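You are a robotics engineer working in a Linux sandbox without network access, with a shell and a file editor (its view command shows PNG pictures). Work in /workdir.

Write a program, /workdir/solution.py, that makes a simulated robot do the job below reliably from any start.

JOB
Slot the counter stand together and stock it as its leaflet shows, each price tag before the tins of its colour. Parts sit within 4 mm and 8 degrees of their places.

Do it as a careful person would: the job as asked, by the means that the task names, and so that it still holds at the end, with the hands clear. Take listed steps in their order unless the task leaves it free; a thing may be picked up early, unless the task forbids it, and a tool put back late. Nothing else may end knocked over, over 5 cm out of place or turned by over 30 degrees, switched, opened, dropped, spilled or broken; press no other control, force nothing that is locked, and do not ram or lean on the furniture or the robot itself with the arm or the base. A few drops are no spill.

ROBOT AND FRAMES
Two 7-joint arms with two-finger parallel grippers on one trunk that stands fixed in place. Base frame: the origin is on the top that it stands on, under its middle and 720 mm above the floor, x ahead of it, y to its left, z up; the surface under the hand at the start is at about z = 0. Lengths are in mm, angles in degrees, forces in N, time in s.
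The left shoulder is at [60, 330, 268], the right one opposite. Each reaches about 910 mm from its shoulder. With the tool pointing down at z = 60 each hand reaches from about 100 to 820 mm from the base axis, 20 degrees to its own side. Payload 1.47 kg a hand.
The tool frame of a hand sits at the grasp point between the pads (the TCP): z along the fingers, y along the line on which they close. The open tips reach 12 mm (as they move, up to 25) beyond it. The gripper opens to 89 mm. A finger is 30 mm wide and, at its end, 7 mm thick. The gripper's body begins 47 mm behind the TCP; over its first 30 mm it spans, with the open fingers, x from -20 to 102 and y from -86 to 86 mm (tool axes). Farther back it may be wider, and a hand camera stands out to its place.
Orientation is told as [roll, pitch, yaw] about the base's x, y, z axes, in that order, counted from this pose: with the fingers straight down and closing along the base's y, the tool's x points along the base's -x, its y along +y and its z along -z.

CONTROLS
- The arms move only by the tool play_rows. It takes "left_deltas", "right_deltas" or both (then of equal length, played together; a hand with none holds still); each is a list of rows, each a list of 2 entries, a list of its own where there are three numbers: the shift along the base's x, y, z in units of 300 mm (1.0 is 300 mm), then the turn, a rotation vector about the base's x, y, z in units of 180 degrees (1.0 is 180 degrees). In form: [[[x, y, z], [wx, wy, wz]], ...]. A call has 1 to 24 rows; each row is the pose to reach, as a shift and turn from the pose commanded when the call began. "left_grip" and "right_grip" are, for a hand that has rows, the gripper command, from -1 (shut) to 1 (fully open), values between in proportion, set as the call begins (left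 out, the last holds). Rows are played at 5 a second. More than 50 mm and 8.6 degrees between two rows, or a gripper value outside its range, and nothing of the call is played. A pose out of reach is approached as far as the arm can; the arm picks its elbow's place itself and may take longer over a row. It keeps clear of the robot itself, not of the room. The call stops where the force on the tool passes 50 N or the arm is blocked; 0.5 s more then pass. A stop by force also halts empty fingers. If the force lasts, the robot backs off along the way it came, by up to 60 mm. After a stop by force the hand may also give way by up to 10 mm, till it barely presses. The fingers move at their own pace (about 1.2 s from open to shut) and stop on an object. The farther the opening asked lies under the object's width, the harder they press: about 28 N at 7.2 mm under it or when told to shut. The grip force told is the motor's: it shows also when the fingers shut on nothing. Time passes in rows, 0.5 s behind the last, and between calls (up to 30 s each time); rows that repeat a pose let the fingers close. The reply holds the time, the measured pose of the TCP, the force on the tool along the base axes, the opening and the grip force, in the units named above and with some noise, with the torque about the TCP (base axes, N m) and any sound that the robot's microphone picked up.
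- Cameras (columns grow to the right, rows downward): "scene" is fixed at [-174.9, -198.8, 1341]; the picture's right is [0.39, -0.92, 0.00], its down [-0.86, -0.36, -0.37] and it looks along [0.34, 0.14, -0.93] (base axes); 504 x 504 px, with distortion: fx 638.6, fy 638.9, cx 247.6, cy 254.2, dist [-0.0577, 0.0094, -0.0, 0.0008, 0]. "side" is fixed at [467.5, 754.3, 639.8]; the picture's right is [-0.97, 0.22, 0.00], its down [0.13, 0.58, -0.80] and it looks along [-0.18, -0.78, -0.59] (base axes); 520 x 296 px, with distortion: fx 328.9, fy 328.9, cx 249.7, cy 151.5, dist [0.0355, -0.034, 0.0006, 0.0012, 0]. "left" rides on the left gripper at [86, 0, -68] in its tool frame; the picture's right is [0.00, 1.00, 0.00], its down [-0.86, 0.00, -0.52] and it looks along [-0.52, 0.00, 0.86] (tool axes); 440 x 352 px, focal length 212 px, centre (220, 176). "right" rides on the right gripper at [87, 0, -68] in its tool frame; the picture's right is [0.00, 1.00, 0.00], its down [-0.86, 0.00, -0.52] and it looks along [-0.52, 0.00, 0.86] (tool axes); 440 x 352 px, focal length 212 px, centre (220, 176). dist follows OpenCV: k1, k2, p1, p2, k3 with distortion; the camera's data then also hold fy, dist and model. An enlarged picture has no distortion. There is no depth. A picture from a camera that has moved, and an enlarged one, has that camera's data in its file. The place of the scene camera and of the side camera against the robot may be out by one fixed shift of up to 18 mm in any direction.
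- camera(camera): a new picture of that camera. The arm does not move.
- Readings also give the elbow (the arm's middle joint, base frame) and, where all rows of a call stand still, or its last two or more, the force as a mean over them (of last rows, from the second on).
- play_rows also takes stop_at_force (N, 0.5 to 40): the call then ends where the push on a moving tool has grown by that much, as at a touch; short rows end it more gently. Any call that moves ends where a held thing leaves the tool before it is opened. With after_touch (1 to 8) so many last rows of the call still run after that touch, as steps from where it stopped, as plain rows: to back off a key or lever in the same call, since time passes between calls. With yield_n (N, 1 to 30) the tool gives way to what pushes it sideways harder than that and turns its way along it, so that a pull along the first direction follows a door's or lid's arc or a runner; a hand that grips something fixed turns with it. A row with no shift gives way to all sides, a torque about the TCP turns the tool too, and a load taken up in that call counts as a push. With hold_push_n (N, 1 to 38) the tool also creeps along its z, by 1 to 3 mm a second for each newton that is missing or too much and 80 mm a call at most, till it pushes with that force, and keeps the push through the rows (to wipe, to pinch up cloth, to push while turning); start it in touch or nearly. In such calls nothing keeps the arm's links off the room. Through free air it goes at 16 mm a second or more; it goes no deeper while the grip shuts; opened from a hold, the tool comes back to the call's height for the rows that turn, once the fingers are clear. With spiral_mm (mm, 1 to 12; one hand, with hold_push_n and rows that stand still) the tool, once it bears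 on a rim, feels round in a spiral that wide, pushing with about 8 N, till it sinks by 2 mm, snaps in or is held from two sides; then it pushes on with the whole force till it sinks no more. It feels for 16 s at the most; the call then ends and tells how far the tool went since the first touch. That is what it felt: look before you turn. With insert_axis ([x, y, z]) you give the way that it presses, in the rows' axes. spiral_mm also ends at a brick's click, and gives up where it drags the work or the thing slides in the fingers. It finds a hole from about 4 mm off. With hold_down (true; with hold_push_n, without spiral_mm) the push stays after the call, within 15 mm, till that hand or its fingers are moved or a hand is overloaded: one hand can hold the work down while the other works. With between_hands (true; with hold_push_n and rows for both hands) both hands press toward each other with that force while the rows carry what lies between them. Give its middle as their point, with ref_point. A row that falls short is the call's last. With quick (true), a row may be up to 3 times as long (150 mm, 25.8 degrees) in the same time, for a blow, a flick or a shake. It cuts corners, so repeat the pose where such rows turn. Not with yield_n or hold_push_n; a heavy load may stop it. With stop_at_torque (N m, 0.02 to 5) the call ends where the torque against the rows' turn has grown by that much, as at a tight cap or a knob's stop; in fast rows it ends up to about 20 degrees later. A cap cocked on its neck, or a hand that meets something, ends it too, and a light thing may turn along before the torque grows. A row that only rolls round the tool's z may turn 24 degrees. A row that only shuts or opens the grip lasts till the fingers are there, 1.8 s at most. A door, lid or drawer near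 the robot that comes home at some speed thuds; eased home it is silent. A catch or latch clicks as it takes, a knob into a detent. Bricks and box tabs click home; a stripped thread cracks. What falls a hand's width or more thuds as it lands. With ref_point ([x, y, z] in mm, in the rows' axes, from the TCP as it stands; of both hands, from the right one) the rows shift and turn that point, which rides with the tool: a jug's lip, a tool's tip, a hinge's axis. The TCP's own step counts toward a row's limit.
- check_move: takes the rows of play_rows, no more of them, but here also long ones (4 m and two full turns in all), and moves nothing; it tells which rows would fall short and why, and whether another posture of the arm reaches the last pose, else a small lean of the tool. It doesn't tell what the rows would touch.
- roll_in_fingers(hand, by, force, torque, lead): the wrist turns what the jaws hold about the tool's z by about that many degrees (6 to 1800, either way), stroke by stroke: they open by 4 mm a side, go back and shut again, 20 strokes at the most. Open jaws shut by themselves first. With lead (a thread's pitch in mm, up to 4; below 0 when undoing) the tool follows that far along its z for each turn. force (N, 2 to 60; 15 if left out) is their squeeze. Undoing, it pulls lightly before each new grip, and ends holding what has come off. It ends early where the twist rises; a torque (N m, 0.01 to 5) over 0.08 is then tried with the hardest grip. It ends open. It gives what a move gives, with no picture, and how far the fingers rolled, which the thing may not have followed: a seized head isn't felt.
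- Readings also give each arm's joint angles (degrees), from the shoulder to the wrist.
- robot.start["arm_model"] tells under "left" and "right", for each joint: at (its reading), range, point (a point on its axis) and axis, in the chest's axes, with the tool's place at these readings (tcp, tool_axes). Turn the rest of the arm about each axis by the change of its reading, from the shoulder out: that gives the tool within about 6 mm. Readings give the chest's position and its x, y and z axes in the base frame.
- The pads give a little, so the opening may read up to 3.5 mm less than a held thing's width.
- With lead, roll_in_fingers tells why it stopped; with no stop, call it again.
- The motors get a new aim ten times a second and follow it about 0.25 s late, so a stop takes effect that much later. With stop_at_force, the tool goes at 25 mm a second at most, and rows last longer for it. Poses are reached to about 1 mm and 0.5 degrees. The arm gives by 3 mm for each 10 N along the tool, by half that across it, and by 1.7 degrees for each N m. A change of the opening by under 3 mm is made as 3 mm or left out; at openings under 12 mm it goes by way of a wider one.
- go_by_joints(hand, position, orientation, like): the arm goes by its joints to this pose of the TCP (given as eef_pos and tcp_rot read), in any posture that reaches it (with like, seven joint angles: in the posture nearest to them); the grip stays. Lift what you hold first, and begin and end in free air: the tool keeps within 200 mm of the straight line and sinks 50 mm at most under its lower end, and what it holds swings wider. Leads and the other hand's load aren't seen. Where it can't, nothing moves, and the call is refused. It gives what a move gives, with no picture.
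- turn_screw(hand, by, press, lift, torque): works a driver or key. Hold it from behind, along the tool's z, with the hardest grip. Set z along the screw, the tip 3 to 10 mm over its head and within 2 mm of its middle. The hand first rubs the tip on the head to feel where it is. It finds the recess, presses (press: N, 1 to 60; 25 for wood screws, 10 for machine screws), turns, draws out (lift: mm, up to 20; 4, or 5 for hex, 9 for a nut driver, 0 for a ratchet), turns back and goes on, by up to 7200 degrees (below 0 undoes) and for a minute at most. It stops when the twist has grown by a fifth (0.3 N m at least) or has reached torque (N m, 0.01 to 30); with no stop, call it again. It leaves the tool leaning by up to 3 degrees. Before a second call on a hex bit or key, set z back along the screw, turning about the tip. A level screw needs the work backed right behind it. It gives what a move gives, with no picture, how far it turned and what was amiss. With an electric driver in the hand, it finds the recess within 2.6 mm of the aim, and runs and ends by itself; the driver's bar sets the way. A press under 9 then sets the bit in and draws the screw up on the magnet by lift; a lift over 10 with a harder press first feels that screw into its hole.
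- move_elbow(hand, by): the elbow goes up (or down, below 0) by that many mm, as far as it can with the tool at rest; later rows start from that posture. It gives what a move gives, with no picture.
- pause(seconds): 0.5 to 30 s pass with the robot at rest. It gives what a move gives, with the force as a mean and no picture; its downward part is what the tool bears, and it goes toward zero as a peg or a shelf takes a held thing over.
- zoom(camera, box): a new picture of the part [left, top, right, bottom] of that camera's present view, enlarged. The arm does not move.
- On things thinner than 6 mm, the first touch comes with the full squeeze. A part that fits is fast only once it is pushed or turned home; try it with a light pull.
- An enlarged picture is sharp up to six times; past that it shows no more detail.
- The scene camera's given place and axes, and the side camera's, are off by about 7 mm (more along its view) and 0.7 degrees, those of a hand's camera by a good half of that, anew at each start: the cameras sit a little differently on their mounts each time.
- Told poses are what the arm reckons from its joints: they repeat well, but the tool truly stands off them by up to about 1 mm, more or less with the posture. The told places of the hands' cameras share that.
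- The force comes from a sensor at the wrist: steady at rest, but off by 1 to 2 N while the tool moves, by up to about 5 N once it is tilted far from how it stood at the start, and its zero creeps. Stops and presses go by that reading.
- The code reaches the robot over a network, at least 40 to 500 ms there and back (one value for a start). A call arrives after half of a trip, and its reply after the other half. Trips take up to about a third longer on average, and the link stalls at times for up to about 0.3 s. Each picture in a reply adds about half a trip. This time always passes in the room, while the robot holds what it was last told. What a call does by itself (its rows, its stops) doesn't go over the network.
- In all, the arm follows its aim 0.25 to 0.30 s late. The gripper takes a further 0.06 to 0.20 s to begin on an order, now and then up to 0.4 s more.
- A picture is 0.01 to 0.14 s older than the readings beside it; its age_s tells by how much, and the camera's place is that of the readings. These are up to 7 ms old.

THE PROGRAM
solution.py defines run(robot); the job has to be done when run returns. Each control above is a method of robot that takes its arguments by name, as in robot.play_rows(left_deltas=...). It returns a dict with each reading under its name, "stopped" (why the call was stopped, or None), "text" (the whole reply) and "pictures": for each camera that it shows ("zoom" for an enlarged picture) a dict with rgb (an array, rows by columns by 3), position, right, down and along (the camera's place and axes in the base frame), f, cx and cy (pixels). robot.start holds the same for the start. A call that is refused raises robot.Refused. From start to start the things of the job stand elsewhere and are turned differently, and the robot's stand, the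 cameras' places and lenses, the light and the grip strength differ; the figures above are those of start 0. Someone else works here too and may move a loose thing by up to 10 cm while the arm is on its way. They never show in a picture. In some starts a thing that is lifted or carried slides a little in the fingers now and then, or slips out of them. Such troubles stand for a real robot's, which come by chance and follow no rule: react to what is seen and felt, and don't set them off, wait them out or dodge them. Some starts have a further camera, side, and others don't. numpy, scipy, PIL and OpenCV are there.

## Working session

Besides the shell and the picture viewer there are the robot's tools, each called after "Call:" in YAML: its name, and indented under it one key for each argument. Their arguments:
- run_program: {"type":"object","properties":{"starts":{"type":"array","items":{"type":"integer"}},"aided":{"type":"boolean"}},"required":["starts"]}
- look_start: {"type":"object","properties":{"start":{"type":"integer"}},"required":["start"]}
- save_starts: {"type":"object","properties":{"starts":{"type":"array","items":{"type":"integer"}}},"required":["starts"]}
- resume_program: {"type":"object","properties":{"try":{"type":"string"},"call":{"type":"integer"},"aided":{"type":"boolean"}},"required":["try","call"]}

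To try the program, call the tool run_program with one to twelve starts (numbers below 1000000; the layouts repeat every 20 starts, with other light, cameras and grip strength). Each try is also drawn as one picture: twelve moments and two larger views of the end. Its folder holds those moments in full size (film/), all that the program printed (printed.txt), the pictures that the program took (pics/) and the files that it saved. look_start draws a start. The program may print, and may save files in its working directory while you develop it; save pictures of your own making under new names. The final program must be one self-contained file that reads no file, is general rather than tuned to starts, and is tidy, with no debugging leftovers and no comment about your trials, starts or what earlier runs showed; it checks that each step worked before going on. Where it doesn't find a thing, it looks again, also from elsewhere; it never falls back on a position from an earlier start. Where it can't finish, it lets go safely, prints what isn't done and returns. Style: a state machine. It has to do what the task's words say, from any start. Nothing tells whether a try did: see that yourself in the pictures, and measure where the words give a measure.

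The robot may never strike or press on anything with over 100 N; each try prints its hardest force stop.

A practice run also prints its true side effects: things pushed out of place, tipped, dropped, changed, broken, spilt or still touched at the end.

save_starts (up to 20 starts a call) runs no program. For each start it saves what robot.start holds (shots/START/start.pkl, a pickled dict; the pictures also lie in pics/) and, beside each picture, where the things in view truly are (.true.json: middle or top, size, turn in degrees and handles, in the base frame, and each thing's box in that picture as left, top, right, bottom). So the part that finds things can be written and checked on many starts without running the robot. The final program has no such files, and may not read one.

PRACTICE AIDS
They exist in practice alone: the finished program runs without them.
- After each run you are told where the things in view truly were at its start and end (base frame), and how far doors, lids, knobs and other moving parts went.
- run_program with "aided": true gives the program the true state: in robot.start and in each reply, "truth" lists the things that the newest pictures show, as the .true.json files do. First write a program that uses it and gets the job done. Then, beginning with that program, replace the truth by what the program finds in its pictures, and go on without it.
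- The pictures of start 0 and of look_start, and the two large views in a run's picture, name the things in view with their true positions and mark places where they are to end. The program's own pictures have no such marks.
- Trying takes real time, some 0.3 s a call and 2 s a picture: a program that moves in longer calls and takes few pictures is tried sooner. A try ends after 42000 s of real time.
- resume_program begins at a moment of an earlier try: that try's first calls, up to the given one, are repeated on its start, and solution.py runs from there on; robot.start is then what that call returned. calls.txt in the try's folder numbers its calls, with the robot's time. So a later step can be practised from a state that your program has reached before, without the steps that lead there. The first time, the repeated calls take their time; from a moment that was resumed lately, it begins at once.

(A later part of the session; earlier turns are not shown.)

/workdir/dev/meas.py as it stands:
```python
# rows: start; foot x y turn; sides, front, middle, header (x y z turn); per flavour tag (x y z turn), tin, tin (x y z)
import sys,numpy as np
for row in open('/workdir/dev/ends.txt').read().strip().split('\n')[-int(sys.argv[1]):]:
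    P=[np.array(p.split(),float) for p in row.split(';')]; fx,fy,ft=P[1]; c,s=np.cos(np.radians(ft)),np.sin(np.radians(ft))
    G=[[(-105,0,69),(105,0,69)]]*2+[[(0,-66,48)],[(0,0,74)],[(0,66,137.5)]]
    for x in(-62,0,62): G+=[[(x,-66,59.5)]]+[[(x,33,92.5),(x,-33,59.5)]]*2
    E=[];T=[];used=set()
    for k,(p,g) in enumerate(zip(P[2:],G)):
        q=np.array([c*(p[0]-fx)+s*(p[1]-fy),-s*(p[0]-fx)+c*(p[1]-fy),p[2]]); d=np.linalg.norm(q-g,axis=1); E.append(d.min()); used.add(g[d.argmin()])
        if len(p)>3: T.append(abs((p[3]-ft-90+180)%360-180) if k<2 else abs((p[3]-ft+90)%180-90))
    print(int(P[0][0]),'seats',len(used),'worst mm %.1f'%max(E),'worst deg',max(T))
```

Call:
run_program:
  starts: [314,315,317]

```text
start 314: the program ran to its end; ended at 2609 s after 1279 calls; force stops 0; side effects: none; picture: runs/059_start314/film.png
truly, at the start (base frame, mm): stand foot middle [326.0, 8.0, 27.0], turned -84.0 degrees; sloping side board middle [316.0, 315.0, 65.0], turned -95.0 degrees; sloping side board middle [360.0, 311.0, 65.0], turned -95.0 degrees; low front board middle [229.0, 322.0, 28.0], turned -95.0 degrees; middle board middle [272.0, 318.0, 32.0], turned -95.0 degrees; header board middle [404.0, 307.0, 86.0], turned -95.0 degrees; strawberry price tag middle [205.0, -329.0, 17.0], turned -90.0 degrees; strawberry wafer tin middle [263.0, -278.0, 52.0], turned -128.0 degrees; strawberry wafer tin middle [362.0, -356.0, 52.0], turned -90.0 degrees; pandan price tag middle [220.0, -204.0, 26.0], turned -90.0 degrees; pandan wafer tin middle [287.0, -356.0, 52.0], turned -90.0 degrees; pandan wafer tin middle [362.0, -204.0, 52.0], turned -90.0 degrees; vanilla price tag middle [302.0, -192.0, 18.0], turned -89.0 degrees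; vanilla wafer tin middle [260.0, -201.0, 52.0], turned 0.0 degrees; vanilla wafer tin middle [362.0, -280.0, 52.0], turned -90.0 degrees; strawberry wafer multipack middle [501.0, -406.0, 257.0], turned 87.0 degrees
truly, at the end (base frame, mm): stand foot middle [326.0, 8.0, 27.0], turned -84.0 degrees; sloping side board middle [316.0, 112.0, 69.0], turned 6.0 degrees; sloping side board middle [337.0, -97.0, 69.0], turned 6.0 degrees; low front board middle [261.0, 1.0, 48.0], turned -84.0 degrees; middle board middle [327.0, 8.0, 74.0], turned -84.0 degrees; header board middle [392.0, 14.0, 138.0], turned -84.0 degrees; strawberry price tag middle [255.0, 62.0, 60.0], turned 96.0 degrees; strawberry wafer tin middle [288.0, 66.0, 60.0], turned -56.0 degrees; strawberry wafer tin middle [353.0, 73.0, 93.0], turned -48.0 degrees; pandan price tag middle [261.0, 1.0, 60.0], turned -84.0 degrees; pandan wafer tin middle [359.0, 12.0, 93.0], turned -126.0 degrees; pandan wafer tin middle [294.0, 5.0, 60.0], turned -66.0 degrees; vanilla price tag middle [268.0, -60.0, 60.0], turned 96.0 degrees; vanilla wafer tin middle [366.0, -51.0, 93.0], turned 6.0 degrees; vanilla wafer tin middle [300.0, -57.0, 60.0], turned -84.0 degrees; left full carton flap middle [234.0, -705.0, 402.0], turned to 243.0 degrees (shut 0.0, open 190.0)
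truly, parts that move: cardboard liner flap turns from 0 (shut) to 93 (open) degrees: 93 at the start, 93 to 93 on the way, 93 at the end; left full carton flap turns from 0 (shut) to 190 (open) degrees: 243 at the start, 243 to 243 on the way, 243 at the end
Setback: the strawberry tin slipped out of the fingers.
Setback: the right arm did not keep to its way.
Setback: the strawberry tin slipped out of the fingers.
The stand is built and stocked.

start 315: the program ran to its end; ended at 1585 s after 811 calls; force stops 0; side effects: none; picture: runs/059_start315/film.png
truly, at the start (base frame, mm): stand foot middle [281.0, 3.0, 27.0], turned 174.0 degrees; sloping side board middle [315.0, 290.0, 65.0], turned -90.0 degrees; sloping side board middle [359.0, 290.0, 65.0], turned -90.0 degrees; low front board middle [227.0, 290.0, 28.0], turned -90.0 degrees; middle board middle [271.0, 290.0, 32.0], turned -90.0 degrees; header board middle [403.0, 290.0, 86.0], turned -90.0 degrees; strawberry price tag middle [220.0, -356.0, 26.0], turned -90.0 degrees; strawberry wafer tin middle [274.0, -273.0, 52.0], turned 51.0 degrees; strawberry wafer tin middle [362.0, -356.0, 52.0], turned -90.0 degrees; pandan price tag middle [220.0, -204.0, 26.0], turned -90.0 degrees; pandan wafer tin middle [287.0, -356.0, 52.0], turned -90.0 degrees; pandan wafer tin middle [362.0, -204.0, 52.0], turned -90.0 degrees; vanilla price tag middle [220.0, -280.0, 26.0], turned -90.0 degrees; vanilla wafer tin middle [287.0, -204.0, 52.0], turned -90.0 degrees; vanilla wafer tin middle [362.0, -280.0, 52.0], turned -90.0 degrees; strawberry wafer multipack middle [501.0, -406.0, 257.0], turned 87.0 degrees
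truly, at the end (base frame, mm): stand foot middle [281.0, 3.0, 27.0], turned 174.0 degrees; sloping side board middle [384.0, -9.0, 69.0], turned -96.0 degrees; sloping side board middle [176.0, 15.0, 69.0], turned -97.0 degrees; low front board middle [288.0, 68.0, 48.0], turned 174.0 degrees; middle board middle [280.0, 3.0, 74.0], turned 173.0 degrees; header board middle [272.0, -63.0, 138.0], turned 174.0 degrees; strawberry price tag middle [349.0, 61.0, 60.0], turned 173.0 degrees; strawberry wafer tin middle [339.0, -38.0, 93.0], turned -46.0 degrees; strawberry wafer tin middle [346.0, 28.0, 60.0], turned -168.0 degrees; pandan price tag middle [288.0, 68.0, 60.0], turned 174.0 degrees; pandan wafer tin middle [285.0, 34.0, 60.0], turned -168.0 degrees; pandan wafer tin middle [276.0, -30.0, 93.0], turned 173.0 degrees; vanilla price tag middle [227.0, 75.0, 60.0], turned 173.0 degrees; vanilla wafer tin middle [215.0, -24.0, 93.0], turned 173.0 degrees; vanilla wafer tin middle [222.0, 42.0, 60.0], turned 173.0 degrees; left full carton flap middle [234.0, -705.0, 402.0], turned to 243.0 degrees (shut 0.0, open 190.0)
truly, parts that move: left full carton flap turns from 0 (shut) to 190 (open) degrees: 243 at the start, 243 to 243 on the way, 243 at the end; cardboard liner flap turns from 0 (shut) to 93 (open) degrees: 93 at the start, 93 to 93 on the way, 93 at the end
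The stand is built and stocked.

start 317: the program ran to its end; ended at 2034 s after 960 calls; force stops 0; side effects: none; picture: runs/059_start317/film.png
truly, at the start (base frame, mm): stand foot middle [328.0, 10.0, 27.0], turned -94.0 degrees; sloping side board middle [315.0, 290.0, 65.0], turned -90.0 degrees; sloping side board middle [359.0, 290.0, 65.0], turned -90.0 degrees; low front board middle [227.0, 290.0, 28.0], turned -90.0 degrees; middle board middle [271.0, 290.0, 32.0], turned -90.0 degrees; header board middle [403.0, 290.0, 86.0], turned -90.0 degrees; strawberry price tag middle [208.0, -356.0, 26.0], turned -90.0 degrees; strawberry wafer tin middle [275.0, -281.0, 52.0], turned -90.0 degrees; strawberry wafer tin middle [350.0, -357.0, 52.0], turned -90.0 degrees; pandan price tag middle [209.0, -204.0, 26.0], turned -90.0 degrees; pandan wafer tin middle [263.0, -361.0, 52.0], turned 23.0 degrees; pandan wafer tin middle [351.0, -205.0, 52.0], turned -90.0 degrees; vanilla price tag middle [269.0, -145.0, 5.0], turned -5.0 degrees; vanilla wafer tin middle [276.0, -205.0, 52.0], turned -90.0 degrees; vanilla wafer tin middle [350.0, -281.0, 52.0], turned -90.0 degrees; strawberry wafer multipack middle [501.0, -406.0, 257.0], turned 87.0 degrees
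truly, at the end (base frame, mm): stand foot middle [328.0, 10.0, 27.0], turned -94.0 degrees; sloping side board middle [335.0, 114.0, 69.0], turned -4.0 degrees; sloping side board middle [321.0, -95.0, 69.0], turned -4.0 degrees; low front board middle [263.0, 14.0, 48.0], turned -94.0 degrees; middle board middle [328.0, 9.0, 74.0], turned -94.0 degrees; header board middle [394.0, 4.0, 138.0], turned -94.0 degrees; strawberry price tag middle [267.0, 77.0, 60.0], turned 86.0 degrees; strawberry wafer tin middle [300.0, 73.0, 60.0], turned -94.0 degrees; strawberry wafer tin middle [366.0, 68.0, 93.0], turned -77.0 degrees; pandan price tag middle [263.0, 15.0, 60.0], turned -94.0 degrees; pandan wafer tin middle [295.0, 12.0, 60.0], turned 2.0 degrees; pandan wafer tin middle [361.0, 7.0, 93.0], turned -95.0 degrees; vanilla price tag middle [258.0, -47.0, 60.0], turned -94.0 degrees; vanilla wafer tin middle [357.0, -54.0, 93.0], turned -95.0 degrees; vanilla wafer tin middle [291.0, -50.0, 60.0], turned -95.0 degrees; left full carton flap middle [234.0, -705.0, 402.0], turned to 243.0 degrees (shut 0.0, open 190.0)
truly, parts that move: left full carton flap turns from 0 (shut) to 190 (open) degrees: 243 at the start, 243 to 243 on the way, 243 at the end; cardboard liner flap turns from 0 (shut) to 93 (open) degrees: 93 at the start, 93 to 93 on the way, 93 at the end
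The stand is built and stocked.
```

```bash
cd /workdir && cat >> dev/ends.txt <<'E'
314;326 8 -84;316 112 69 6;337 -97 69 6;261 1 48 -84;327 8 74 -84;392 14 138 -84;255 62 60 96;288 66 60;353 73 93;261 1 60 -84;359 12 93;294 5 60;268 -60 60 96;366 -51 93;300 -57 60
315;281 3 174;384 -9 69 -96;176 15 69 -97;288 68 48 174;280 3 74 173;272 -63 138 174;349 61 60 173;339 -38 93;346 28 60;288 68 60 174;285 34 60;276 -30 93;227 75 60 173;215 -24 93;222 42 60
317;328 10 -94;335 114 69 -4;321 -95 69 -4;263 14 48 -94;328 9 74 -94;394 4 138 -94;267 77 60 86;300 73 60;366 68 93;263 15 60 -94;295 12 60;361 7 93;258 -47 60 -94;357 -54 93;291 -50 60
E
python3 dev/meas.py 3
```

```text
314 seats 14 worst mm 1.4 worst deg 0.0
315 seats 14 worst mm 2.2 worst deg 1.0
317 seats 14 worst mm 1.8 worst deg 0.0
```

View /workdir/runs/059_start314/film.png

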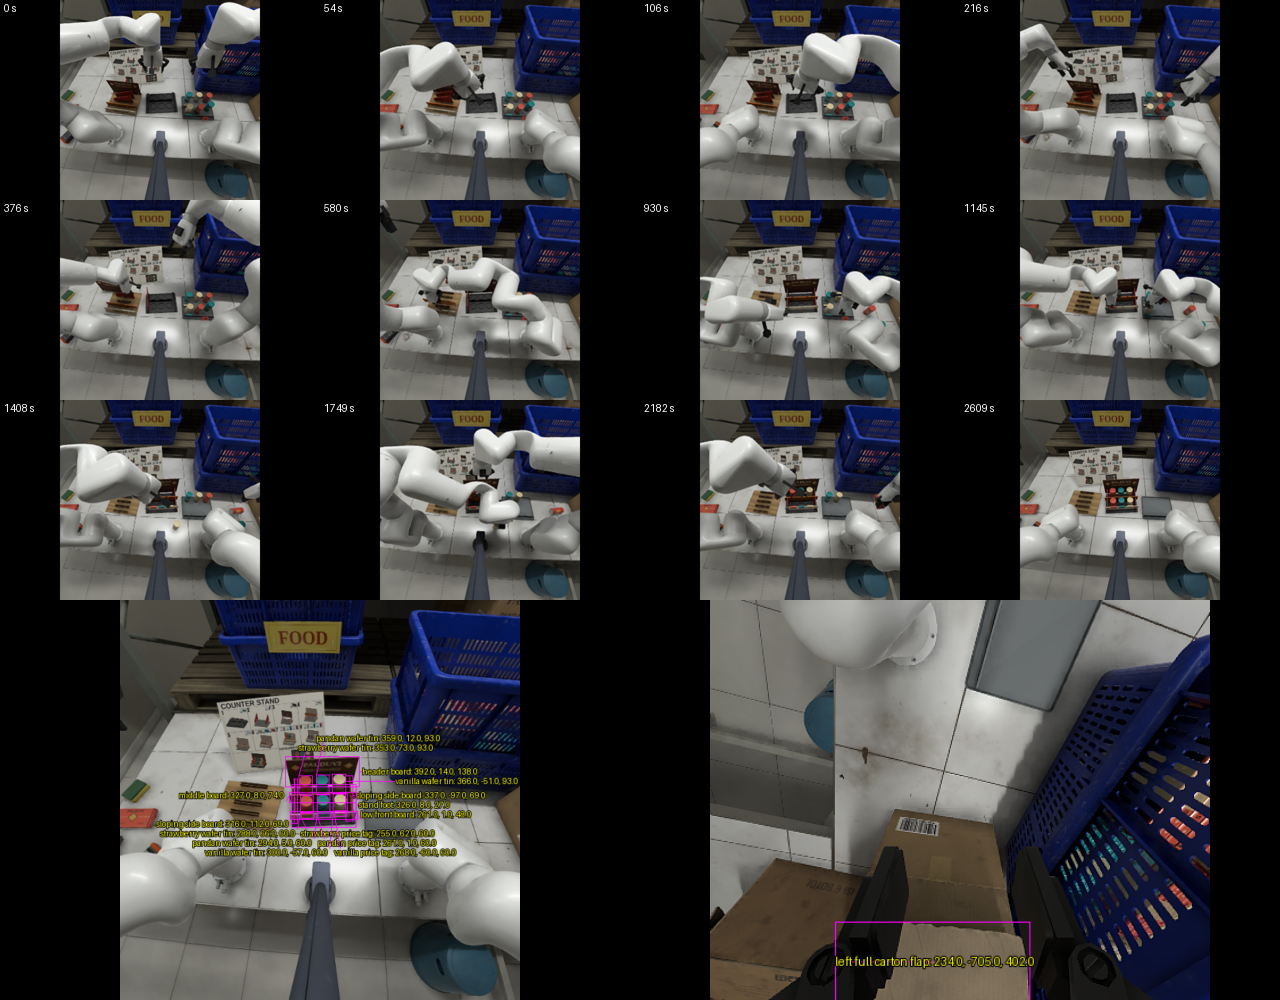

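Call:
run_program:
  starts: [318,308,312]

```text
start 318: the program ran to its end; ended at 1701 s after 821 calls; force stops 0; side effects: none; picture: runs/060_start318/film.png
truly, at the start (base frame, mm): stand foot middle [286.0, -30.0, 27.0], turned -1.0 degrees; sloping side board middle [318.0, 297.0, 65.0], turned -96.0 degrees; sloping side board middle [362.0, 292.0, 65.0], turned -96.0 degrees; low front board middle [230.0, 306.0, 28.0], turned -96.0 degrees; middle board middle [274.0, 301.0, 32.0], turned -96.0 degrees; header board middle [405.0, 288.0, 86.0], turned -96.0 degrees; strawberry price tag middle [220.0, -356.0, 26.0], turned -90.0 degrees; strawberry wafer tin middle [287.0, -280.0, 52.0], turned -90.0 degrees; strawberry wafer tin middle [362.0, -356.0, 52.0], turned -90.0 degrees; pandan price tag middle [211.0, -176.0, 22.0], turned 83.0 degrees; pandan wafer tin middle [278.0, -368.0, 52.0], turned -69.0 degrees; pandan wafer tin middle [362.0, -204.0, 52.0], turned -90.0 degrees; vanilla price tag middle [220.0, -280.0, 26.0], turned -90.0 degrees; vanilla wafer tin middle [287.0, -204.0, 52.0], turned -90.0 degrees; vanilla wafer tin middle [362.0, -280.0, 52.0], turned -90.0 degrees; strawberry wafer multipack middle [501.0, -406.0, 257.0], turned 87.0 degrees
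truly, at the end (base frame, mm): stand foot middle [286.0, -30.0, 27.0], turned -1.0 degrees; sloping side board middle [182.0, -29.0, 69.0], turned 89.0 degrees; sloping side board middle [392.0, -31.0, 69.0], turned 90.0 degrees; low front board middle [286.0, -96.0, 48.0], turned -1.0 degrees; middle board middle [287.0, -30.0, 74.0], turned -1.0 degrees; header board middle [288.0, 36.0, 138.0], turned 0.0 degrees; strawberry price tag middle [224.0, -95.0, 60.0], turned -1.0 degrees; strawberry wafer tin middle [225.0, 4.0, 93.0], turned -19.0 degrees; strawberry wafer tin middle [225.0, -62.0, 60.0], turned 18.0 degrees; pandan price tag middle [286.0, -96.0, 60.0], turned -1.0 degrees; pandan wafer tin middle [286.0, -63.0, 60.0], turned 2.0 degrees; pandan wafer tin middle [288.0, 3.0, 93.0], turned -1.0 degrees; vanilla price tag middle [347.0, -96.0, 60.0], turned -1.0 degrees; vanilla wafer tin middle [349.0, 2.0, 93.0], turned -1.0 degrees; vanilla wafer tin middle [348.0, -64.0, 60.0], turned 0.0 degrees; strawberry wafer multipack middle [501.0, -406.0, 257.0], turned 87.0 degrees
truly, parts that move: cardboard liner flap turns from 0 (shut) to 93 (open) degrees: 93 at the start, 93 to 93 on the way, 93 at the end
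The stand is built and stocked.

start 308: the program ran to its end; ended at 1668 s after 889 calls; force stops 0; side effects: none; picture: runs/060_start308/film.png
truly, at the start (base frame, mm): stand foot middle [306.0, -96.0, 27.0], turned -98.0 degrees; sloping side board middle [315.0, 190.0, 65.0], turned -90.0 degrees; sloping side board middle [359.0, 190.0, 65.0], turned -90.0 degrees; low front board middle [227.0, 190.0, 28.0], turned -90.0 degrees; middle board middle [271.0, 190.0, 32.0], turned -90.0 degrees; header board middle [403.0, 190.0, 86.0], turned -90.0 degrees; strawberry price tag middle [203.0, -442.0, 24.0], turned 114.0 degrees; strawberry wafer tin middle [287.0, -380.0, 52.0], turned -90.0 degrees; strawberry wafer tin middle [362.0, -456.0, 52.0], turned -90.0 degrees; pandan price tag middle [211.0, -256.0, 19.0], turned -6.0 degrees; pandan wafer tin middle [287.0, -456.0, 52.0], turned -90.0 degrees; pandan wafer tin middle [362.0, -304.0, 52.0], turned -90.0 degrees; vanilla price tag middle [220.0, -380.0, 26.0], turned -90.0 degrees; vanilla wafer tin middle [287.0, -304.0, 52.0], turned -90.0 degrees; vanilla wafer tin middle [362.0, -380.0, 52.0], turned -90.0 degrees; strawberry wafer multipack middle [501.0, -506.0, 257.0], turned 87.0 degrees
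truly, at the end (base frame, mm): stand foot middle [306.0, -96.0, 27.0], turned -98.0 degrees; sloping side board middle [320.0, 8.0, 69.0], turned -8.0 degrees; sloping side board middle [291.0, -200.0, 69.0], turned -8.0 degrees; low front board middle [240.0, -87.0, 48.0], turned -98.0 degrees; middle board middle [306.0, -96.0, 74.0], turned -98.0 degrees; header board middle [371.0, -105.0, 138.0], turned -98.0 degrees; strawberry price tag middle [249.0, -25.0, 60.0], turned -98.0 degrees; strawberry wafer tin middle [347.0, -38.0, 93.0], turned -98.0 degrees; strawberry wafer tin middle [282.0, -31.0, 60.0], turned -99.0 degrees; pandan price tag middle [241.0, -87.0, 60.0], turned 82.0 degrees; pandan wafer tin middle [274.0, -91.0, 60.0], turned -93.0 degrees; pandan wafer tin middle [338.0, -100.0, 93.0], turned -98.0 degrees; vanilla price tag middle [232.0, -148.0, 60.0], turned -98.0 degrees; vanilla wafer tin middle [330.0, -162.0, 93.0], turned -103.0 degrees; vanilla wafer tin middle [265.0, -152.0, 60.0], turned -121.0 degrees; left full carton flap middle [234.0, -805.0, 402.0], turned to 243.0 degrees (shut 0.0, open 190.0)
truly, parts that move: left full carton flap turns from 0 (shut) to 190 (open) degrees: 243 at the start, 243 to 243 on the way, 243 at the end; cardboard liner flap turns from 0 (shut) to 93 (open) degrees: 93 at the start, 93 to 93 on the way, 93 at the end
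The stand is built and stocked.

start 312: the program ran to its end; ended at 1138 s after 512 calls; force stops 0; side effects: none; picture: runs/060_start312/film.png
truly, at the start (base frame, mm): stand foot middle [334.0, -34.0, 27.0], turned -1.0 degrees; sloping side board middle [316.0, 281.0, 65.0], turned -95.0 degrees; sloping side board middle [360.0, 277.0, 65.0], turned -95.0 degrees; low front board middle [228.0, 289.0, 28.0], turned -95.0 degrees; middle board middle [272.0, 285.0, 32.0], turned -95.0 degrees; header board middle [404.0, 273.0, 86.0], turned -95.0 degrees; strawberry price tag middle [202.0, -337.0, 26.0], turned -93.0 degrees; strawberry wafer tin middle [273.0, -265.0, 52.0], turned -93.0 degrees; strawberry wafer tin middle [343.0, -345.0, 52.0], turned -93.0 degrees; pandan price tag middle [210.0, -185.0, 26.0], turned -93.0 degrees; pandan wafer tin middle [255.0, -339.0, 52.0], turned 164.0 degrees; pandan wafer tin middle [352.0, -194.0, 52.0], turned -93.0 degrees; vanilla price tag middle [206.0, -261.0, 26.0], turned -93.0 degrees; vanilla wafer tin middle [277.0, -189.0, 52.0], turned -93.0 degrees; vanilla wafer tin middle [348.0, -269.0, 52.0], turned -93.0 degrees; strawberry wafer multipack middle [501.0, -406.0, 257.0], turned 87.0 degrees
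truly, at the end (base frame, mm): stand foot middle [334.0, -34.0, 27.0], turned -1.0 degrees; sloping side board middle [230.0, -31.0, 69.0], turned 89.0 degrees; sloping side board middle [439.0, -36.0, 69.0], turned 89.0 degrees; low front board middle [332.0, -99.0, 48.0], turned -1.0 degrees; middle board middle [334.0, -34.0, 74.0], turned -1.0 degrees; header board middle [336.0, 32.0, 138.0], turned -1.0 degrees; strawberry price tag middle [269.0, -98.0, 60.0], turned 179.0 degrees; strawberry wafer tin middle [273.0, -265.0, 52.0], turned -93.0 degrees; strawberry wafer tin middle [343.0, -345.0, 52.0], turned -93.0 degrees; pandan price tag middle [210.0, -185.0, 26.0], turned -93.0 degrees; pandan wafer tin middle [255.0, -339.0, 52.0], turned 163.0 degrees; pandan wafer tin middle [352.0, -194.0, 52.0], turned -93.0 degrees; vanilla price tag middle [206.0, -261.0, 26.0], turned -93.0 degrees; vanilla wafer tin middle [189.0, -545.0, 22.0], turned 88.0 degrees; vanilla wafer tin middle [348.0, -269.0, 52.0], turned -93.0 degrees; left full carton flap middle [234.0, -705.0, 402.0], turned to 243.0 degrees (shut 0.0, open 190.0)
truly, parts that move: left full carton flap turns from 0 (shut) to 190 (open) degrees: 243 at the start, 243 to 243 on the way, 243 at the end
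Setback: the vanilla tin is not seen in the fingers.
Setback: the vanilla tin is not seen in the fingers.
Setback: the vanilla tin is not seen in the fingers.
Setback: the vanilla tin did not come to rest.
Setback: the vanilla tin did not come to rest.
Setback: the vanilla tin did not come to rest.
Not done: pandan tag, vanilla tag, strawberry tin, pandan tin, vanilla tin, strawberry tin, pandan tin, vanilla tin
```

```bash
cd /workdir && cat >> dev/ends.txt <<'E'
318;286 -30 -1;182 -29 69 89;392 -31 69 90;286 -96 48 -1;287 -30 74 -1;288 36 138 0;224 -95 60 -1;225 4 93;225 -62 60;286 -96 60 -1;286 -63 60;288 3 93;347 -96 60 -1;349 2 93;348 -64 60
308;306 -96 -98;320 8 69 -8;291 -200 69 -8;240 -87 48 -98;306 -96 74 -98;371 -105 138 -98;249 -25 60 -98;347 -38 93;282 -31 60;241 -87 60 82;274 -91 60;338 -100 93;232 -148 60 -98;330 -162 93;265 -152 60
E
python3 dev/meas.py 2; ls runs/060_start312 runs/060_start312/pics | tail -24 | paste -sd' '; sed -n '385,440p' runs/060_start312/calls.txt | cut -c1-110
```

```text
318 seats 14 worst mm 1.6 worst deg 1.0
308 seats 14 worst mm 1.3 worst deg 0.0
465_zoom.json 465_zoom.png 468_zoom.json 468_zoom.png 476_zoom.json 476_zoom.png 478_zoom.json 478_zoom.png 485_zoom.json 485_zoom.png 487_zoom.json 487_zoom.png 505_zoom.json 505_zoom.png 507_zoom.json 507_zoom.png 514_zoom.json 514_zoom.png 516_zoom.json 516_zoom.png 524_zoom.json 524_zoom.png 526_zoom.json 526_zoom.png
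385 858.4 s go_by_joints
386 860.0 s go_by_joints
387 862.0 s go_by_joints
388 864.2 s pause
389 864.6 s zoom
390 867.5 s pause
391 867.9 s zoom
392 869.5 s play_rows
393 872.8 s play_rows
394 874.4 s play_rows
395 876.5 s play_rows
396 878.2 s play_rows
397 880.7 s go_by_joints
398 882.2 s go_by_joints
399 883.6 s go_by_joints
400 885.1 s go_by_joints
401 886.6 s go_by_joints
402 888.1 s go_by_joints
403 889.7 s go_by_joints
404 891.2 s go_by_joints
405 892.6 s go_by_joints
406 894.1 s go_by_joints
407 895.5 s go_by_joints
408 897.0 s go_by_joints
409 898.4 s go_by_joints
410 900.2 s go_by_joints
411 902.5 s pause
412 903.1 s zoom
413 906.0 s play_rows
414 908.3 s pause
415 908.7 s zoom
416 913.2 s go_by_joints
417 915.6 s pause
418 916.1 s zoom
419 920.1 s play_rows
420 922.1 s play_rows
421 925.8 s play_rows
422 927.2 s play_rows
423 929.6 s play_rows
424 931.9 s pause
425 932.4 s zoom
426 936.4 s pause
427 936.9 s zoom
428 950.4 s play_rows
429 952.8 s go_by_joints
430 955.7 s go_by_joints
431 958.2 s go_by_joints
432 959.6 s go_by_joints
433 961.9 s pause
434 962.4 s zoom
435 965.2 s pause
436 965.8 s zoom
437 967.3 s play_rows
438 970.7 s play_rows
439 972.8 s play_rows
440 974.8 s play_rows
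```

```bash
cd /workdir && cat src/90_job.py && ls runs | tail -12
```

```text
# ----------------------------------------------------------- state machine

class State(Enum):
    """Each state is the name of its method in Job."""
    DRAW_IN = "draw_in"
    CALIBRATE = "calibrate"
    CHART = "chart"
    CHOOSE = "choose"
    REACH = "reach"
    GRASP = "grasp"
    SHIFT = "shift"
    DRAG = "drag"
    CARRY = "carry"
    HAND_OVER = "hand_over"
    AIM = "aim"
    LOWER = "lower"
    PRESS = "press"
    EASE_OFF = "ease_off"
    SET_DOWN = "set_down"
    LOOK_AGAIN = "look_again"
    RELEASE = "release"
    CHECK = "check"
    INSPECT = "inspect"
    RECOVER = "recover"
    GIVE_UP = "give_up"
    DONE = None


class Job:
    """The state machine. Each state does one step, checks it, and returns the next state."""

    GOOD_FIT, TRUE_FIT = (3.2, 6.5), (2.4, 1.5)  # by how far a part may be shifted and turned in its seat
    MOST_TRIES, MOST_SETBACKS = 12, 40
    FIRST_LIFT, HEAVY = RIB_TOP - RACK_TOP + 6, 3  # just out of a groove; more newtons than any part weighs
    NUDGES = 1.5 * np.array([0 * X, 0 * X, X, -X, Y, -Y])  # added to the aim, after so many misses

    def __init__(self, robot):
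        self.cell = Cell(robot)
        self.layout = self.planner = None
        self.seats, self.move = [], None
        self.spot = None  # the tool pose at which the hand is to work next
        self.resume, self.setbacks, self.misses = State.DRAW_IN, 0, 0

    def run(self, state=State.DRAW_IN):
        while state is not State.DONE and self.setbacks <= self.MOST_SETBACKS:
            try:
                state = getattr(self, state.value)()
            except (Setback, ValueError) as setback:  # a fit fails where the views show too little
                print(f"Setback: {setback}.")
                self.setbacks, self.cell.whim = self.setbacks + 1, min(self.cell.whim + 12, 48)
                state = State.RECOVER if self.setbacks < self.MOST_SETBACKS else State.GIVE_UP

    # getting to know the place

    def draw_in(self):
        for arm in self.cell.arms.values():
            arm.draw_in()
        self.resume = State.CALIBRATE
        return self.resume

    def calibrate(self):
        """Find the stand's foot, and by it how the cameras sit."""
        self.cell.forget()
        self.layout = Layout(self.cell)
        self.planner = Planner(self.cell, self.layout)
        self.layout.take_overview()
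        self.layout.find_anywhere(self.layout.foot, np.arange(0, 360, 7.5))
        self.layout.calibrate()
        return State.CHART

    def chart(self):
        """Read the leaflet, and find the parts and what stands round them."""
        self.layout.find_surroundings()
        self.layout.find_boards()
        self.layout.find_goods()
        self.seats = seats_for(self.layout.flavours)
        self.resume, self.cell.whim, self.layout.overview = State.INSPECT, 0, []
        return State.CHOOSE

    # one part

    def choose(self):
        """Plan a move for the first seat that is still empty."""
        seat = next((seat for seat in self.seats if seat.part is None), None)
        if seat is None:
            return State.INSPECT
        seat.tries += 1
        if seat.tries > self.MOST_TRIES:
            return State.GIVE_UP
        self.layout.update(seat.name)
        self.move, self.misses = self.planner.next_move(seat), 0
        return State.REACH

    def hover(self, pose, grip):
        """Bring the hand over the place where it holds the part in that pose."""
        arm, part, tool = self.move.arm, self.move.part, pose @ grip
        self.spot = tool
        height = clear_height(part.shape, pose, [body for body in self.cell.obstacles() if body is not part])
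        arm.travel(*posture(arm.hand, moved(tool, np.outer((height, height / 2, 0), way_up(tool)))))

    def second_look(self, pose, towards):
        """A station of the other hand's camera, or else of the scene's, to see the part at about that pose."""
        arm = self.move.arm
        busy = posture(arm.hand, moved(pose @ self.move.grip, np.outer((0, 70, 140), Z)))
        try:
            return self.cell.look(edge_points(self.move.part), towards, [arm.other],
                                  np.vstack([arm.joints, busy[~np.isnan(busy[:, 0])]]))
        except Unseen:
            return self.cell.station("scene")

    def confirm(self):
        """Measure the loose part under the hand; False if it isn't there."""
        cell, part = self.cell, self.move.part
        views = cell.shoot(cell.station(self.move.arm.hand), part.corners, 1)
        if share_in_sight(views, part, cell.known()) < 0.15:
            views += cell.shoot(self.second_look(part.pose, SLANTS), part.corners, 1)
        return self.layout.confirm(views, part, resting_play(part))

    def reach(self):
        """Bring the hand over the part, and see that nothing has been moved meanwhile."""
        move, planned = self.move, self.move.part.pose
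        move.arm.set_gap(move.width + move.play)
        self.hover(planned, move.grip)
        if not self.layout.audit(self.cell.shoot(self.cell.station(move.arm.hand))):
            return State.CHOOSE
        if not self.confirm() or np.greater(apart(planned, move.part.pose), (6, 20)).any():
            return State.CHOOSE
        return State.DRAG if move.drags else State.GRASP

    @staticmethod
    def close_on(move, pose):
        """Bring the fingers round the part, which has that pose, and shut them."""
        arm, tool = move.arm, pose @ move.grip
        arm.glide(moved(tool, 45 * way_up(tool)), 15)
        arm.feel_to(tool, 4)
        arm.set_gap(0)
        if not -3.5 < arm.gap - move.width < 3:
            arm.set_gap(max(arm.gap, move.width) + move.play)
            raise Setback(f"the fingers missed the {move.part.name}")
        arm.other.load = None
        arm.load, arm.hold = move.part, inv(move.grip)

    @staticmethod
    def let_go(move):
        arm = move.arm
        arm.load = None
        arm.set_gap(move.width + move.play)
        arm.glide(moved(arm.target, 45 * way_up(arm.target)), 8)

    def check_hold(self):
        arm = self.move.arm
        if arm.gap < max(self.move.width / 2, self.move.width - 6):
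            self.layout.lose(arm.load)
            arm.load = self.spot = None
            raise Setback(f"the {self.move.part.name} slipped out of the fingers")

    def count_miss(self, purpose):
        self.check_hold()
        self.misses += 1
        if self.misses >= len(self.NUDGES):
            raise Setback(f"the {self.move.part.name} did not {purpose}")

    def nudge(self):
        return self.NUDGES[self.misses % len(self.NUDGES)]

    def height(self):
        """How high the part is over its goal."""
        return self.move.part.place[2] - self.move.goal[2, 3]

    def offset(self):
        """How far the part is beside its goal."""
        return norm((self.move.part.pose - self.move.goal)[:2, 3])

    def engaged(self):
        """Whether the part is so far in its seat that pulling it out could take others along."""
        move = self.move
        return bool(move.seat and self.height() < 0.55 * move.seat.lead and self.offset() < 7
                    and apart(move.part.pose, move.goal)[1] < 12)

    def grasp(self):
        """Take the part and lift it clear, unless it only has to be set right in its seat."""
        move, arm, source = self.move, self.move.arm, self.layout.squared(self.move.part, self.move.grip)
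        self.close_on(move, source)
        if self.engaged():
            return State.AIM
        tool, idle, racked = arm.target, arm.force[2], self.layout.in_rack(move.part)
        arm.feel_to(moved(tool, self.FIRST_LIFT * Z), force=15)
        self.check_hold()
        if racked and idle - arm.force[2] > self.HEAVY:
            arm.glide(tool, 3, stop_at_force=8)
            self.let_go(move)
            raise Setback(f"the rack hangs on the {move.part.name}")
        if move.shifts:
            return State.SHIFT
        arm.glide(moved(tool, clear_height(move.part.shape, source, self.cell.obstacles()) * Z), 15)
        return State.CARRY

    def shift(self):
        """Move a board along its row of the rack, just over the groove, at whose end its slots would catch."""
        move, arm = self.move, self.move.arm
        start = arm.target @ arm.hold
        step = start[:3, 0] * (start[:3, 0] @ (move.goal - start)[:3, 3])
        move.goal = moved(start, step - self.FIRST_LIFT * Z)
        arm.feel_to(moved(arm.target, step), force=4)
        return State.SET_DOWN

    def drag(self):
        """Press the fingertips on a fallen board and draw it along; then it has to be looked for anew."""
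        move, arm, part = self.move, self.move.arm, self.move.part
        arm.feel_to(part.pose @ move.grip)
        if not arm.glide(moved(arm.target, -22 * Z), 2, stop_at_force=4):
            raise Setback(f"the fingers missed the {part.name}")
        arm.glide(moved(arm.target, (move.goal - part.pose)[:3, 3] * [1, 1, 0]), 4, hold_push_n=6)
        arm.glide(moved(arm.target, 45 * Z), 10)
        part.pose, self.spot = move.goal, None
        self.layout.lose(part)
        return State.CHOOSE

    def carry(self):
        """Take the part to over its goal, and feel that it is still in the fingers."""
        move = self.move
        self.check_hold()
        self.hover(move.goal, inv(move.arm.hold))
        self.check_hold()
        return State.HAND_OVER if move.then else State.AIM if move.seat else State.SET_DOWN

    def measure_hold(self, station, reach):
        """Learn from the station and the hand's own camera how the part sits in the fingers."""
        cell, arm, part = self.cell, self.move.arm, self.move.part
        views = cell.shoot(station, part.corners, 1) + cell.shoot(cell.station(arm.hand), part.corners, 1)
        self.check_hold()
        scan(views, part, cell.known(), slid(arm.tool, arm.hold, reach), 1.5)
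        if climb(views, part, cell.known(), 3 * ANY_WAY) < self.layout.SURE:
            raise Setback(f"the {part.name} is not seen in the fingers")
        arm.hold = inv(arm.tool) @ part.pose

    def hand_over(self):
        """Hold the part out, measure it, and take it with the other hand."""
        cell, part, give, take = self.cell, self.move.part, self.move, self.move.then
        give.arm.glide(give.goal @ inv(give.arm.hold), 15)
        take.arm.set_gap(take.width + 2 * take.play)
        tool = part.pose @ take.grip
        start = posture(take.arm.hand, moved(tool, [PASSING_WAY * way_up(tool)]))[0]
        take.arm.follow(None if np.isnan(start[0]) else take.arm.route(start))
        self.measure_hold(cell.station(take.arm.hand), 12)
        self.close_on(take, part.pose)
        self.move, self.misses = take, 0
        self.let_go(give)
        give.arm.park()
        return State.CARRY

    def watch(self):
        """Views of the seat and the part, from the working hand and from the other one."""
        move, arm, cell = self.move, self.move.arm, self.cell
        corners = apply(move.goal, move.part.shape.corners)
        points = np.vstack([corners, corners + (move.seat.lead + 6) * Z, move.goal[:3, 3] + grid(*[(-40, 40)] * 3)])
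        views, ways = cell.shoot(cell.station(arm.hand), points, 1), move.seat.watched_from(self.layout.foot)
        for towards in [ways] if share_in_sight(views, move.part, cell.known()) > 0.1 else [ways[:1], ways[-1:]]:
            views += cell.shoot(self.second_look(move.goal, towards), points, 1)
        return self.layout.anchored(views)

    def aim(self):
        """Come down to just over the seat, and measure how the part hangs against it."""
        move, arm, part, foot = self.move, self.move.arm, self.move.part, self.layout.foot
        in_foot, before = inv(foot.pose) @ move.goal, foot.pose
        if self.height() > move.seat.lead + 8:
            self.layout.follow_foot(self.cell.shoot(self.cell.station(arm.hand)))
            move.goal = foot.pose @ in_foot
            if apart(before, foot.pose)[0] > 8:
                return State.CARRY
            if arm.glide(moved(move.goal @ inv(arm.hold), (move.seat.lead + 6) * Z), 5, stop_at_force=5):
                self.misses += 1
                arm.glide(moved(arm.tool, 8 * Z))
        self.check_hold()
        merit = self.layout.gauge(self.watch(), part, held_play(arm.hold),
                                  slid(arm.tool, arm.hold, 32 if self.misses else 16))
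        move.goal = foot.pose @ in_foot
        self.check_hold()
        if merit < 0.8 * self.layout.SURE:
            raise Setback(f"the {part.name} is not seen in the fingers")
        arm.hold = inv(arm.tool) @ part.pose
        if hand_room((move.goal @ inv(arm.hold))[None], arm.gap, self.cell.obstacles())[0] < -1:
            raise Setback(f"the {part.name} has slid too far in the fingers")
        return State.LOWER

    def lower(self):
        """Lead the part into its seat with a light touch; if it hangs far beside that, it is raised first."""
        move, arm = self.move, self.move.arm
        if self.offset() > 7:
            lowest = move.part.corners[:, 2].min() - apply(move.goal, move.part.shape.corners)[:, 2].min()
            arm.glide(moved(arm.target, max(move.seat.lead + 4 - lowest, 0) * Z), 5)
        weight, force = arm.force[2], min(8 + 2 * self.misses, 18)
        for offset in move.seat.way_from(self.height()):
            tool = moved(move.goal @ inv(arm.hold), self.layout.foot.pose[:3, :3] @ (offset + self.nudge()))
            if arm.glide(tool, 2, stop_at_force=force) or arm.force[2] > weight + force:
                return State.EASE_OFF
        return State.PRESS

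    def press(self):
        """Press the part down until it bears, and tell by the depth whether it is home."""
        move, arm = self.move, self.move.arm
        weight = arm.force[2]
        for force in move.seat.pushes:
            stopped = arm.glide(moved(move.goal @ inv(arm.hold), -(5 + 0.45 * force) * Z), 2, stop_at_force=force)
            self.check_hold()
            if self.height() < 1.5:
                break
        if self.height() > (4 if move.part.shape is TIN else 2.5) or not (stopped or arm.force[2] > weight + 3):
            return State.EASE_OFF
        if arm.force[2] > weight + 2:
            arm.glide(moved(arm.tool, 0.5 * Z))
        return State.RELEASE

    def ease_off(self):
        """Draw back a little from what is in the part's way, to measure again."""
        self.count_miss("go home")
        self.move.arm.glide(moved(self.move.arm.tool, 8 * Z))
        return State.AIM

    def set_down(self):
        """Let the part down in a spare place until it bears."""
        move, arm = self.move, self.move.arm
        tool, weight = move.goal @ pose_of(self.nudge()) @ inv(arm.hold), arm.force[2]
        bears = (arm.glide(moved(tool, self.FIRST_LIFT * Z), 4, stop_at_force=5)
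                 or arm.glide(moved(tool, -8 * Z), 2, stop_at_force=4) or arm.force[2] > weight + 2)
        self.check_hold()
        if not bears or self.height() > (13 if move.part in self.layout.boards else 22):
            return State.LOOK_AGAIN
        return State.RELEASE

    def look_again(self):
        """Measure a part that did not bear where it should; it may have slid in the fingers."""
        move, pose = self.move, self.move.part.pose
        self.count_miss("come to rest")
        move.arm.rise()
        self.measure_hold(self.second_look(move.goal, [1.1 * Z + side * pose[:3, 1] for side in (-1, 1)]), 32)
        return State.CARRY

    def release(self):
        self.let_go(self.move)
        return State.CHECK

    def check(self):
        """See how the part has come to rest; where it did not go home, the stand may be to blame."""
        move, arm, part = self.move, self.move.arm, self.move.part
        if move.seat is None:
            part.pose = move.goal
            self.confirm()
        elif not self.shows(self.watch(), part, move.seat):
            self.layout.lose(part)
        elif self.accept(part, move.seat):
            self.cell.whim = 0
        self.spot = None
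        arm.rise()
        return State.INSPECT if self.misses > 2 else State.CHOOSE

    def shows(self, views, part, seat):
        """Measure a part that rests in or by its seat; False if the views don't show it."""
        layout = self.layout
        return layout.gauge(views, part, resting_play(part), seat.snags(part, layout.foot)) > layout.SURE

    def sits(self, part, seat):
        """Whether the part is in the seat; the sides have to stand true until the header is on."""
        pose = inv(self.layout.foot.pose @ seat.pose) @ part.pose
        # Slots, rings and floors leave little play, so what seems to go against them is partly an error of sight.
        shift = norm(pose[:3, 3] * (1 if part.shape is TAG else 0.7, 0.7, 1 if pose[2, 3] > 0 else 0.5))
        turn = max(angle(pose[:3, 2], Z), 0 if part.shape is TIN else angle(np.abs(pose[:3, 0]), X))
        strict = part.shape is SIDE and len(self.layout.built()) <= 3
        return np.less((shift, turn), self.TRUE_FIT if strict else self.GOOD_FIT).all()

    def accept(self, part, seat):
        """Count the part as built in if it sits, and else as loose."""
        seat.part = part if self.sits(part, seat) else None
        part.rest_on(seat.part and self.layout.foot)
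        return seat.part is part

    # the end, and trouble

    def inspect(self):
        """Look over all that is in or by its seat, twice if in doubt; what doesn't sit is done again."""
        layout = self.layout
        doubts = [(part, seat) for seat in self.seats for part in self.cell.known()
                  if part.name == seat.name and apart(layout.foot.pose @ seat.pose, part.pose)[0] < 15]
        for last in (False, True):
            views = layout.look_at_stand(0.5 * last) if doubts or not last else []
            for part, seat in list(doubts):
                start = part.pose
                if not self.shows(views, part, seat):
                    part.pose = start
                    if last:
                        layout.lose(part)
                        seat.part = None
                elif self.accept(part, seat):
                    doubts.remove((part, seat))
        if not all(seat.part for seat in self.seats):
            return State.CHOOSE
        for arm in self.cell.arms.values():
            arm.park()
        print("The stand is built and stocked.")
        return State.DONE

    def recover(self):
        """Get the hands clear; then go on with the part in hand, put it aside, or take stock."""
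        move = self.move
        if move and move.arm.load:
            self.check_hold()
            if self.engaged():
                return State.RELEASE
        for arm in self.cell.arms.values():
            arm.rise()
        self.misses += 1
        if move and move.arm.load and self.misses < 3:
            return State.CARRY
        if self.spot is not None:
            move.arm.sore_spots.append(self.spot)
            self.spot = None
            if not move.arm.load and move.part.pose is not None:
                self.layout.lose(move.part)
        if not (move and move.arm.load):
            return self.resume
        self.move = self.planner.put_aside(move) or move
        return State.CARRY if self.misses < 12 else State.GIVE_UP

    def give_up(self):
        """Set down what is held, clear the hands and tell what is left to do."""
        if self.move and self.move.arm.load:
            arm, aside = self.move.arm, not self.engaged() and self.planner.put_aside(self.move)
            with suppress(Setback):
                if aside:
                    self.hover(aside.goal, aside.grip)
            with suppress(Setback):
                arm.glide(moved(arm.tool, -arm.load.corners[:, 2].min() * Z), 3, stop_at_force=4)
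                self.let_go(self.move)
        for arm in self.cell.arms.values():
            with suppress(Setback):
                arm.rise()
                arm.park()
        left = [seat.name for seat in self.seats if seat.part is None] if self.seats else ["the whole stand"]
        print("Not done:", ", ".join(left) or "the last look over the stand")
        return State.DONE


def run(robot):
    Job(robot).run()
057_start204
057_start205
057_start207
058_start302
058_start310
058_start313
059_start314
059_start315
059_start317
060_start308
060_start312
060_start318
```

```bash
cd /workdir && cat runs/060_start312/printed.txt | tail -30; sed -n 425,530p runs/060_start312/calls.txt | cut -c1-200
```

```text
Setback: the vanilla tin is not seen in the fingers.
Setback: the vanilla tin is not seen in the fingers.
Setback: the vanilla tin is not seen in the fingers.
Setback: the vanilla tin did not come to rest.
Setback: the vanilla tin did not come to rest.
Setback: the vanilla tin did not come to rest.
Not done: pandan tag, vanilla tag, strawberry tin, pandan tin, vanilla tin, strawberry tin, pandan tin, vanilla tin
425 932.4 s zoom
426 936.4 s pause
427 936.9 s zoom
428 950.4 s play_rows
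429 952.8 s go_by_joints
430 955.7 s go_by_joints
431 958.2 s go_by_joints
432 959.6 s go_by_joints
433 961.9 s pause
434 962.4 s zoom
435 965.2 s pause
436 965.8 s zoom
437 967.3 s play_rows
438 970.7 s play_rows
439 972.8 s play_rows
440 974.8 s play_rows
441 976.4 s play_rows
442 981.5 s go_by_joints
443 983.1 s go_by_joints
444 985.5 s go_by_joints
445 987.3 s go_by_joints
446 989.3 s go_by_joints
447 992.1 s play_rows
448 996.6 s play_rows
449 998.6 s play_rows
450 1001.9 s go_by_joints
451 1004.5 s go_by_joints
452 1006.9 s pause
453 1007.4 s zoom
454 1009.9 s pause
455 1010.4 s zoom
456 1012.4 s go_by_joints
457 1015.0 s play_rows
458 1019.4 s play_rows
459 1021.2 s play_rows
460 1024.5 s pause
461 1025.0 s zoom
462 1027.5 s pause
463 1028.0 s zoom
464 1030.0 s play_rows
465 1032.9 s go_by_joints
466 1034.3 s go_by_joints
467 1037.0 s play_rows
468 1041.5 s play_rows
469 1043.4 s play_rows
470 1046.5 s pause
471 1047.0 s zoom
472 1049.5 s pause
473 1050.1 s zoom
474 1054.4 s go_by_joints
475 1056.2 s go_by_joints
476 1057.6 s go_by_joints
477 1059.0 s go_by_joints
478 1061.7 s play_rows
479 1066.2 s play_rows
480 1068.0 s play_rows
481 1070.9 s go_by_joints
482 1072.3 s go_by_joints
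483 1073.7 s go_by_joints
484 1075.1 s go_by_joints
485 1077.7 s play_rows
486 1082.2 s play_rows
487 1084.3 s play_rows
488 1087.6 s go_by_joints
489 1089.7 s go_by_joints
490 1092.4 s play_rows
491 1096.9 s play_rows
492 1098.9 s play_rows
493 1103.0 s go_by_joints
494 1104.5 s go_by_joints
495 1109.3 s play_rows
496 1110.9 s play_rows
497 1113.1 s play_rows
498 1114.6 s go_by_joints
499 1116.8 s go_by_joints
500 1118.5 s go_by_joints
501 1120.0 s go_by_joints
502 1122.2 s go_by_joints
503 1123.7 s go_by_joints
504 1125.2 s go_by_joints
505 1127.3 s go_by_joints
506 1128.8 s go_by_joints
507 1130.5 s play_rows
508 1131.9 s go_by_joints
509 1133.5 s go_by_joints
510 1134.9 s go_by_joints
511 1136.5 s go_by_joints
512 1137.9 s go_by_joints
```

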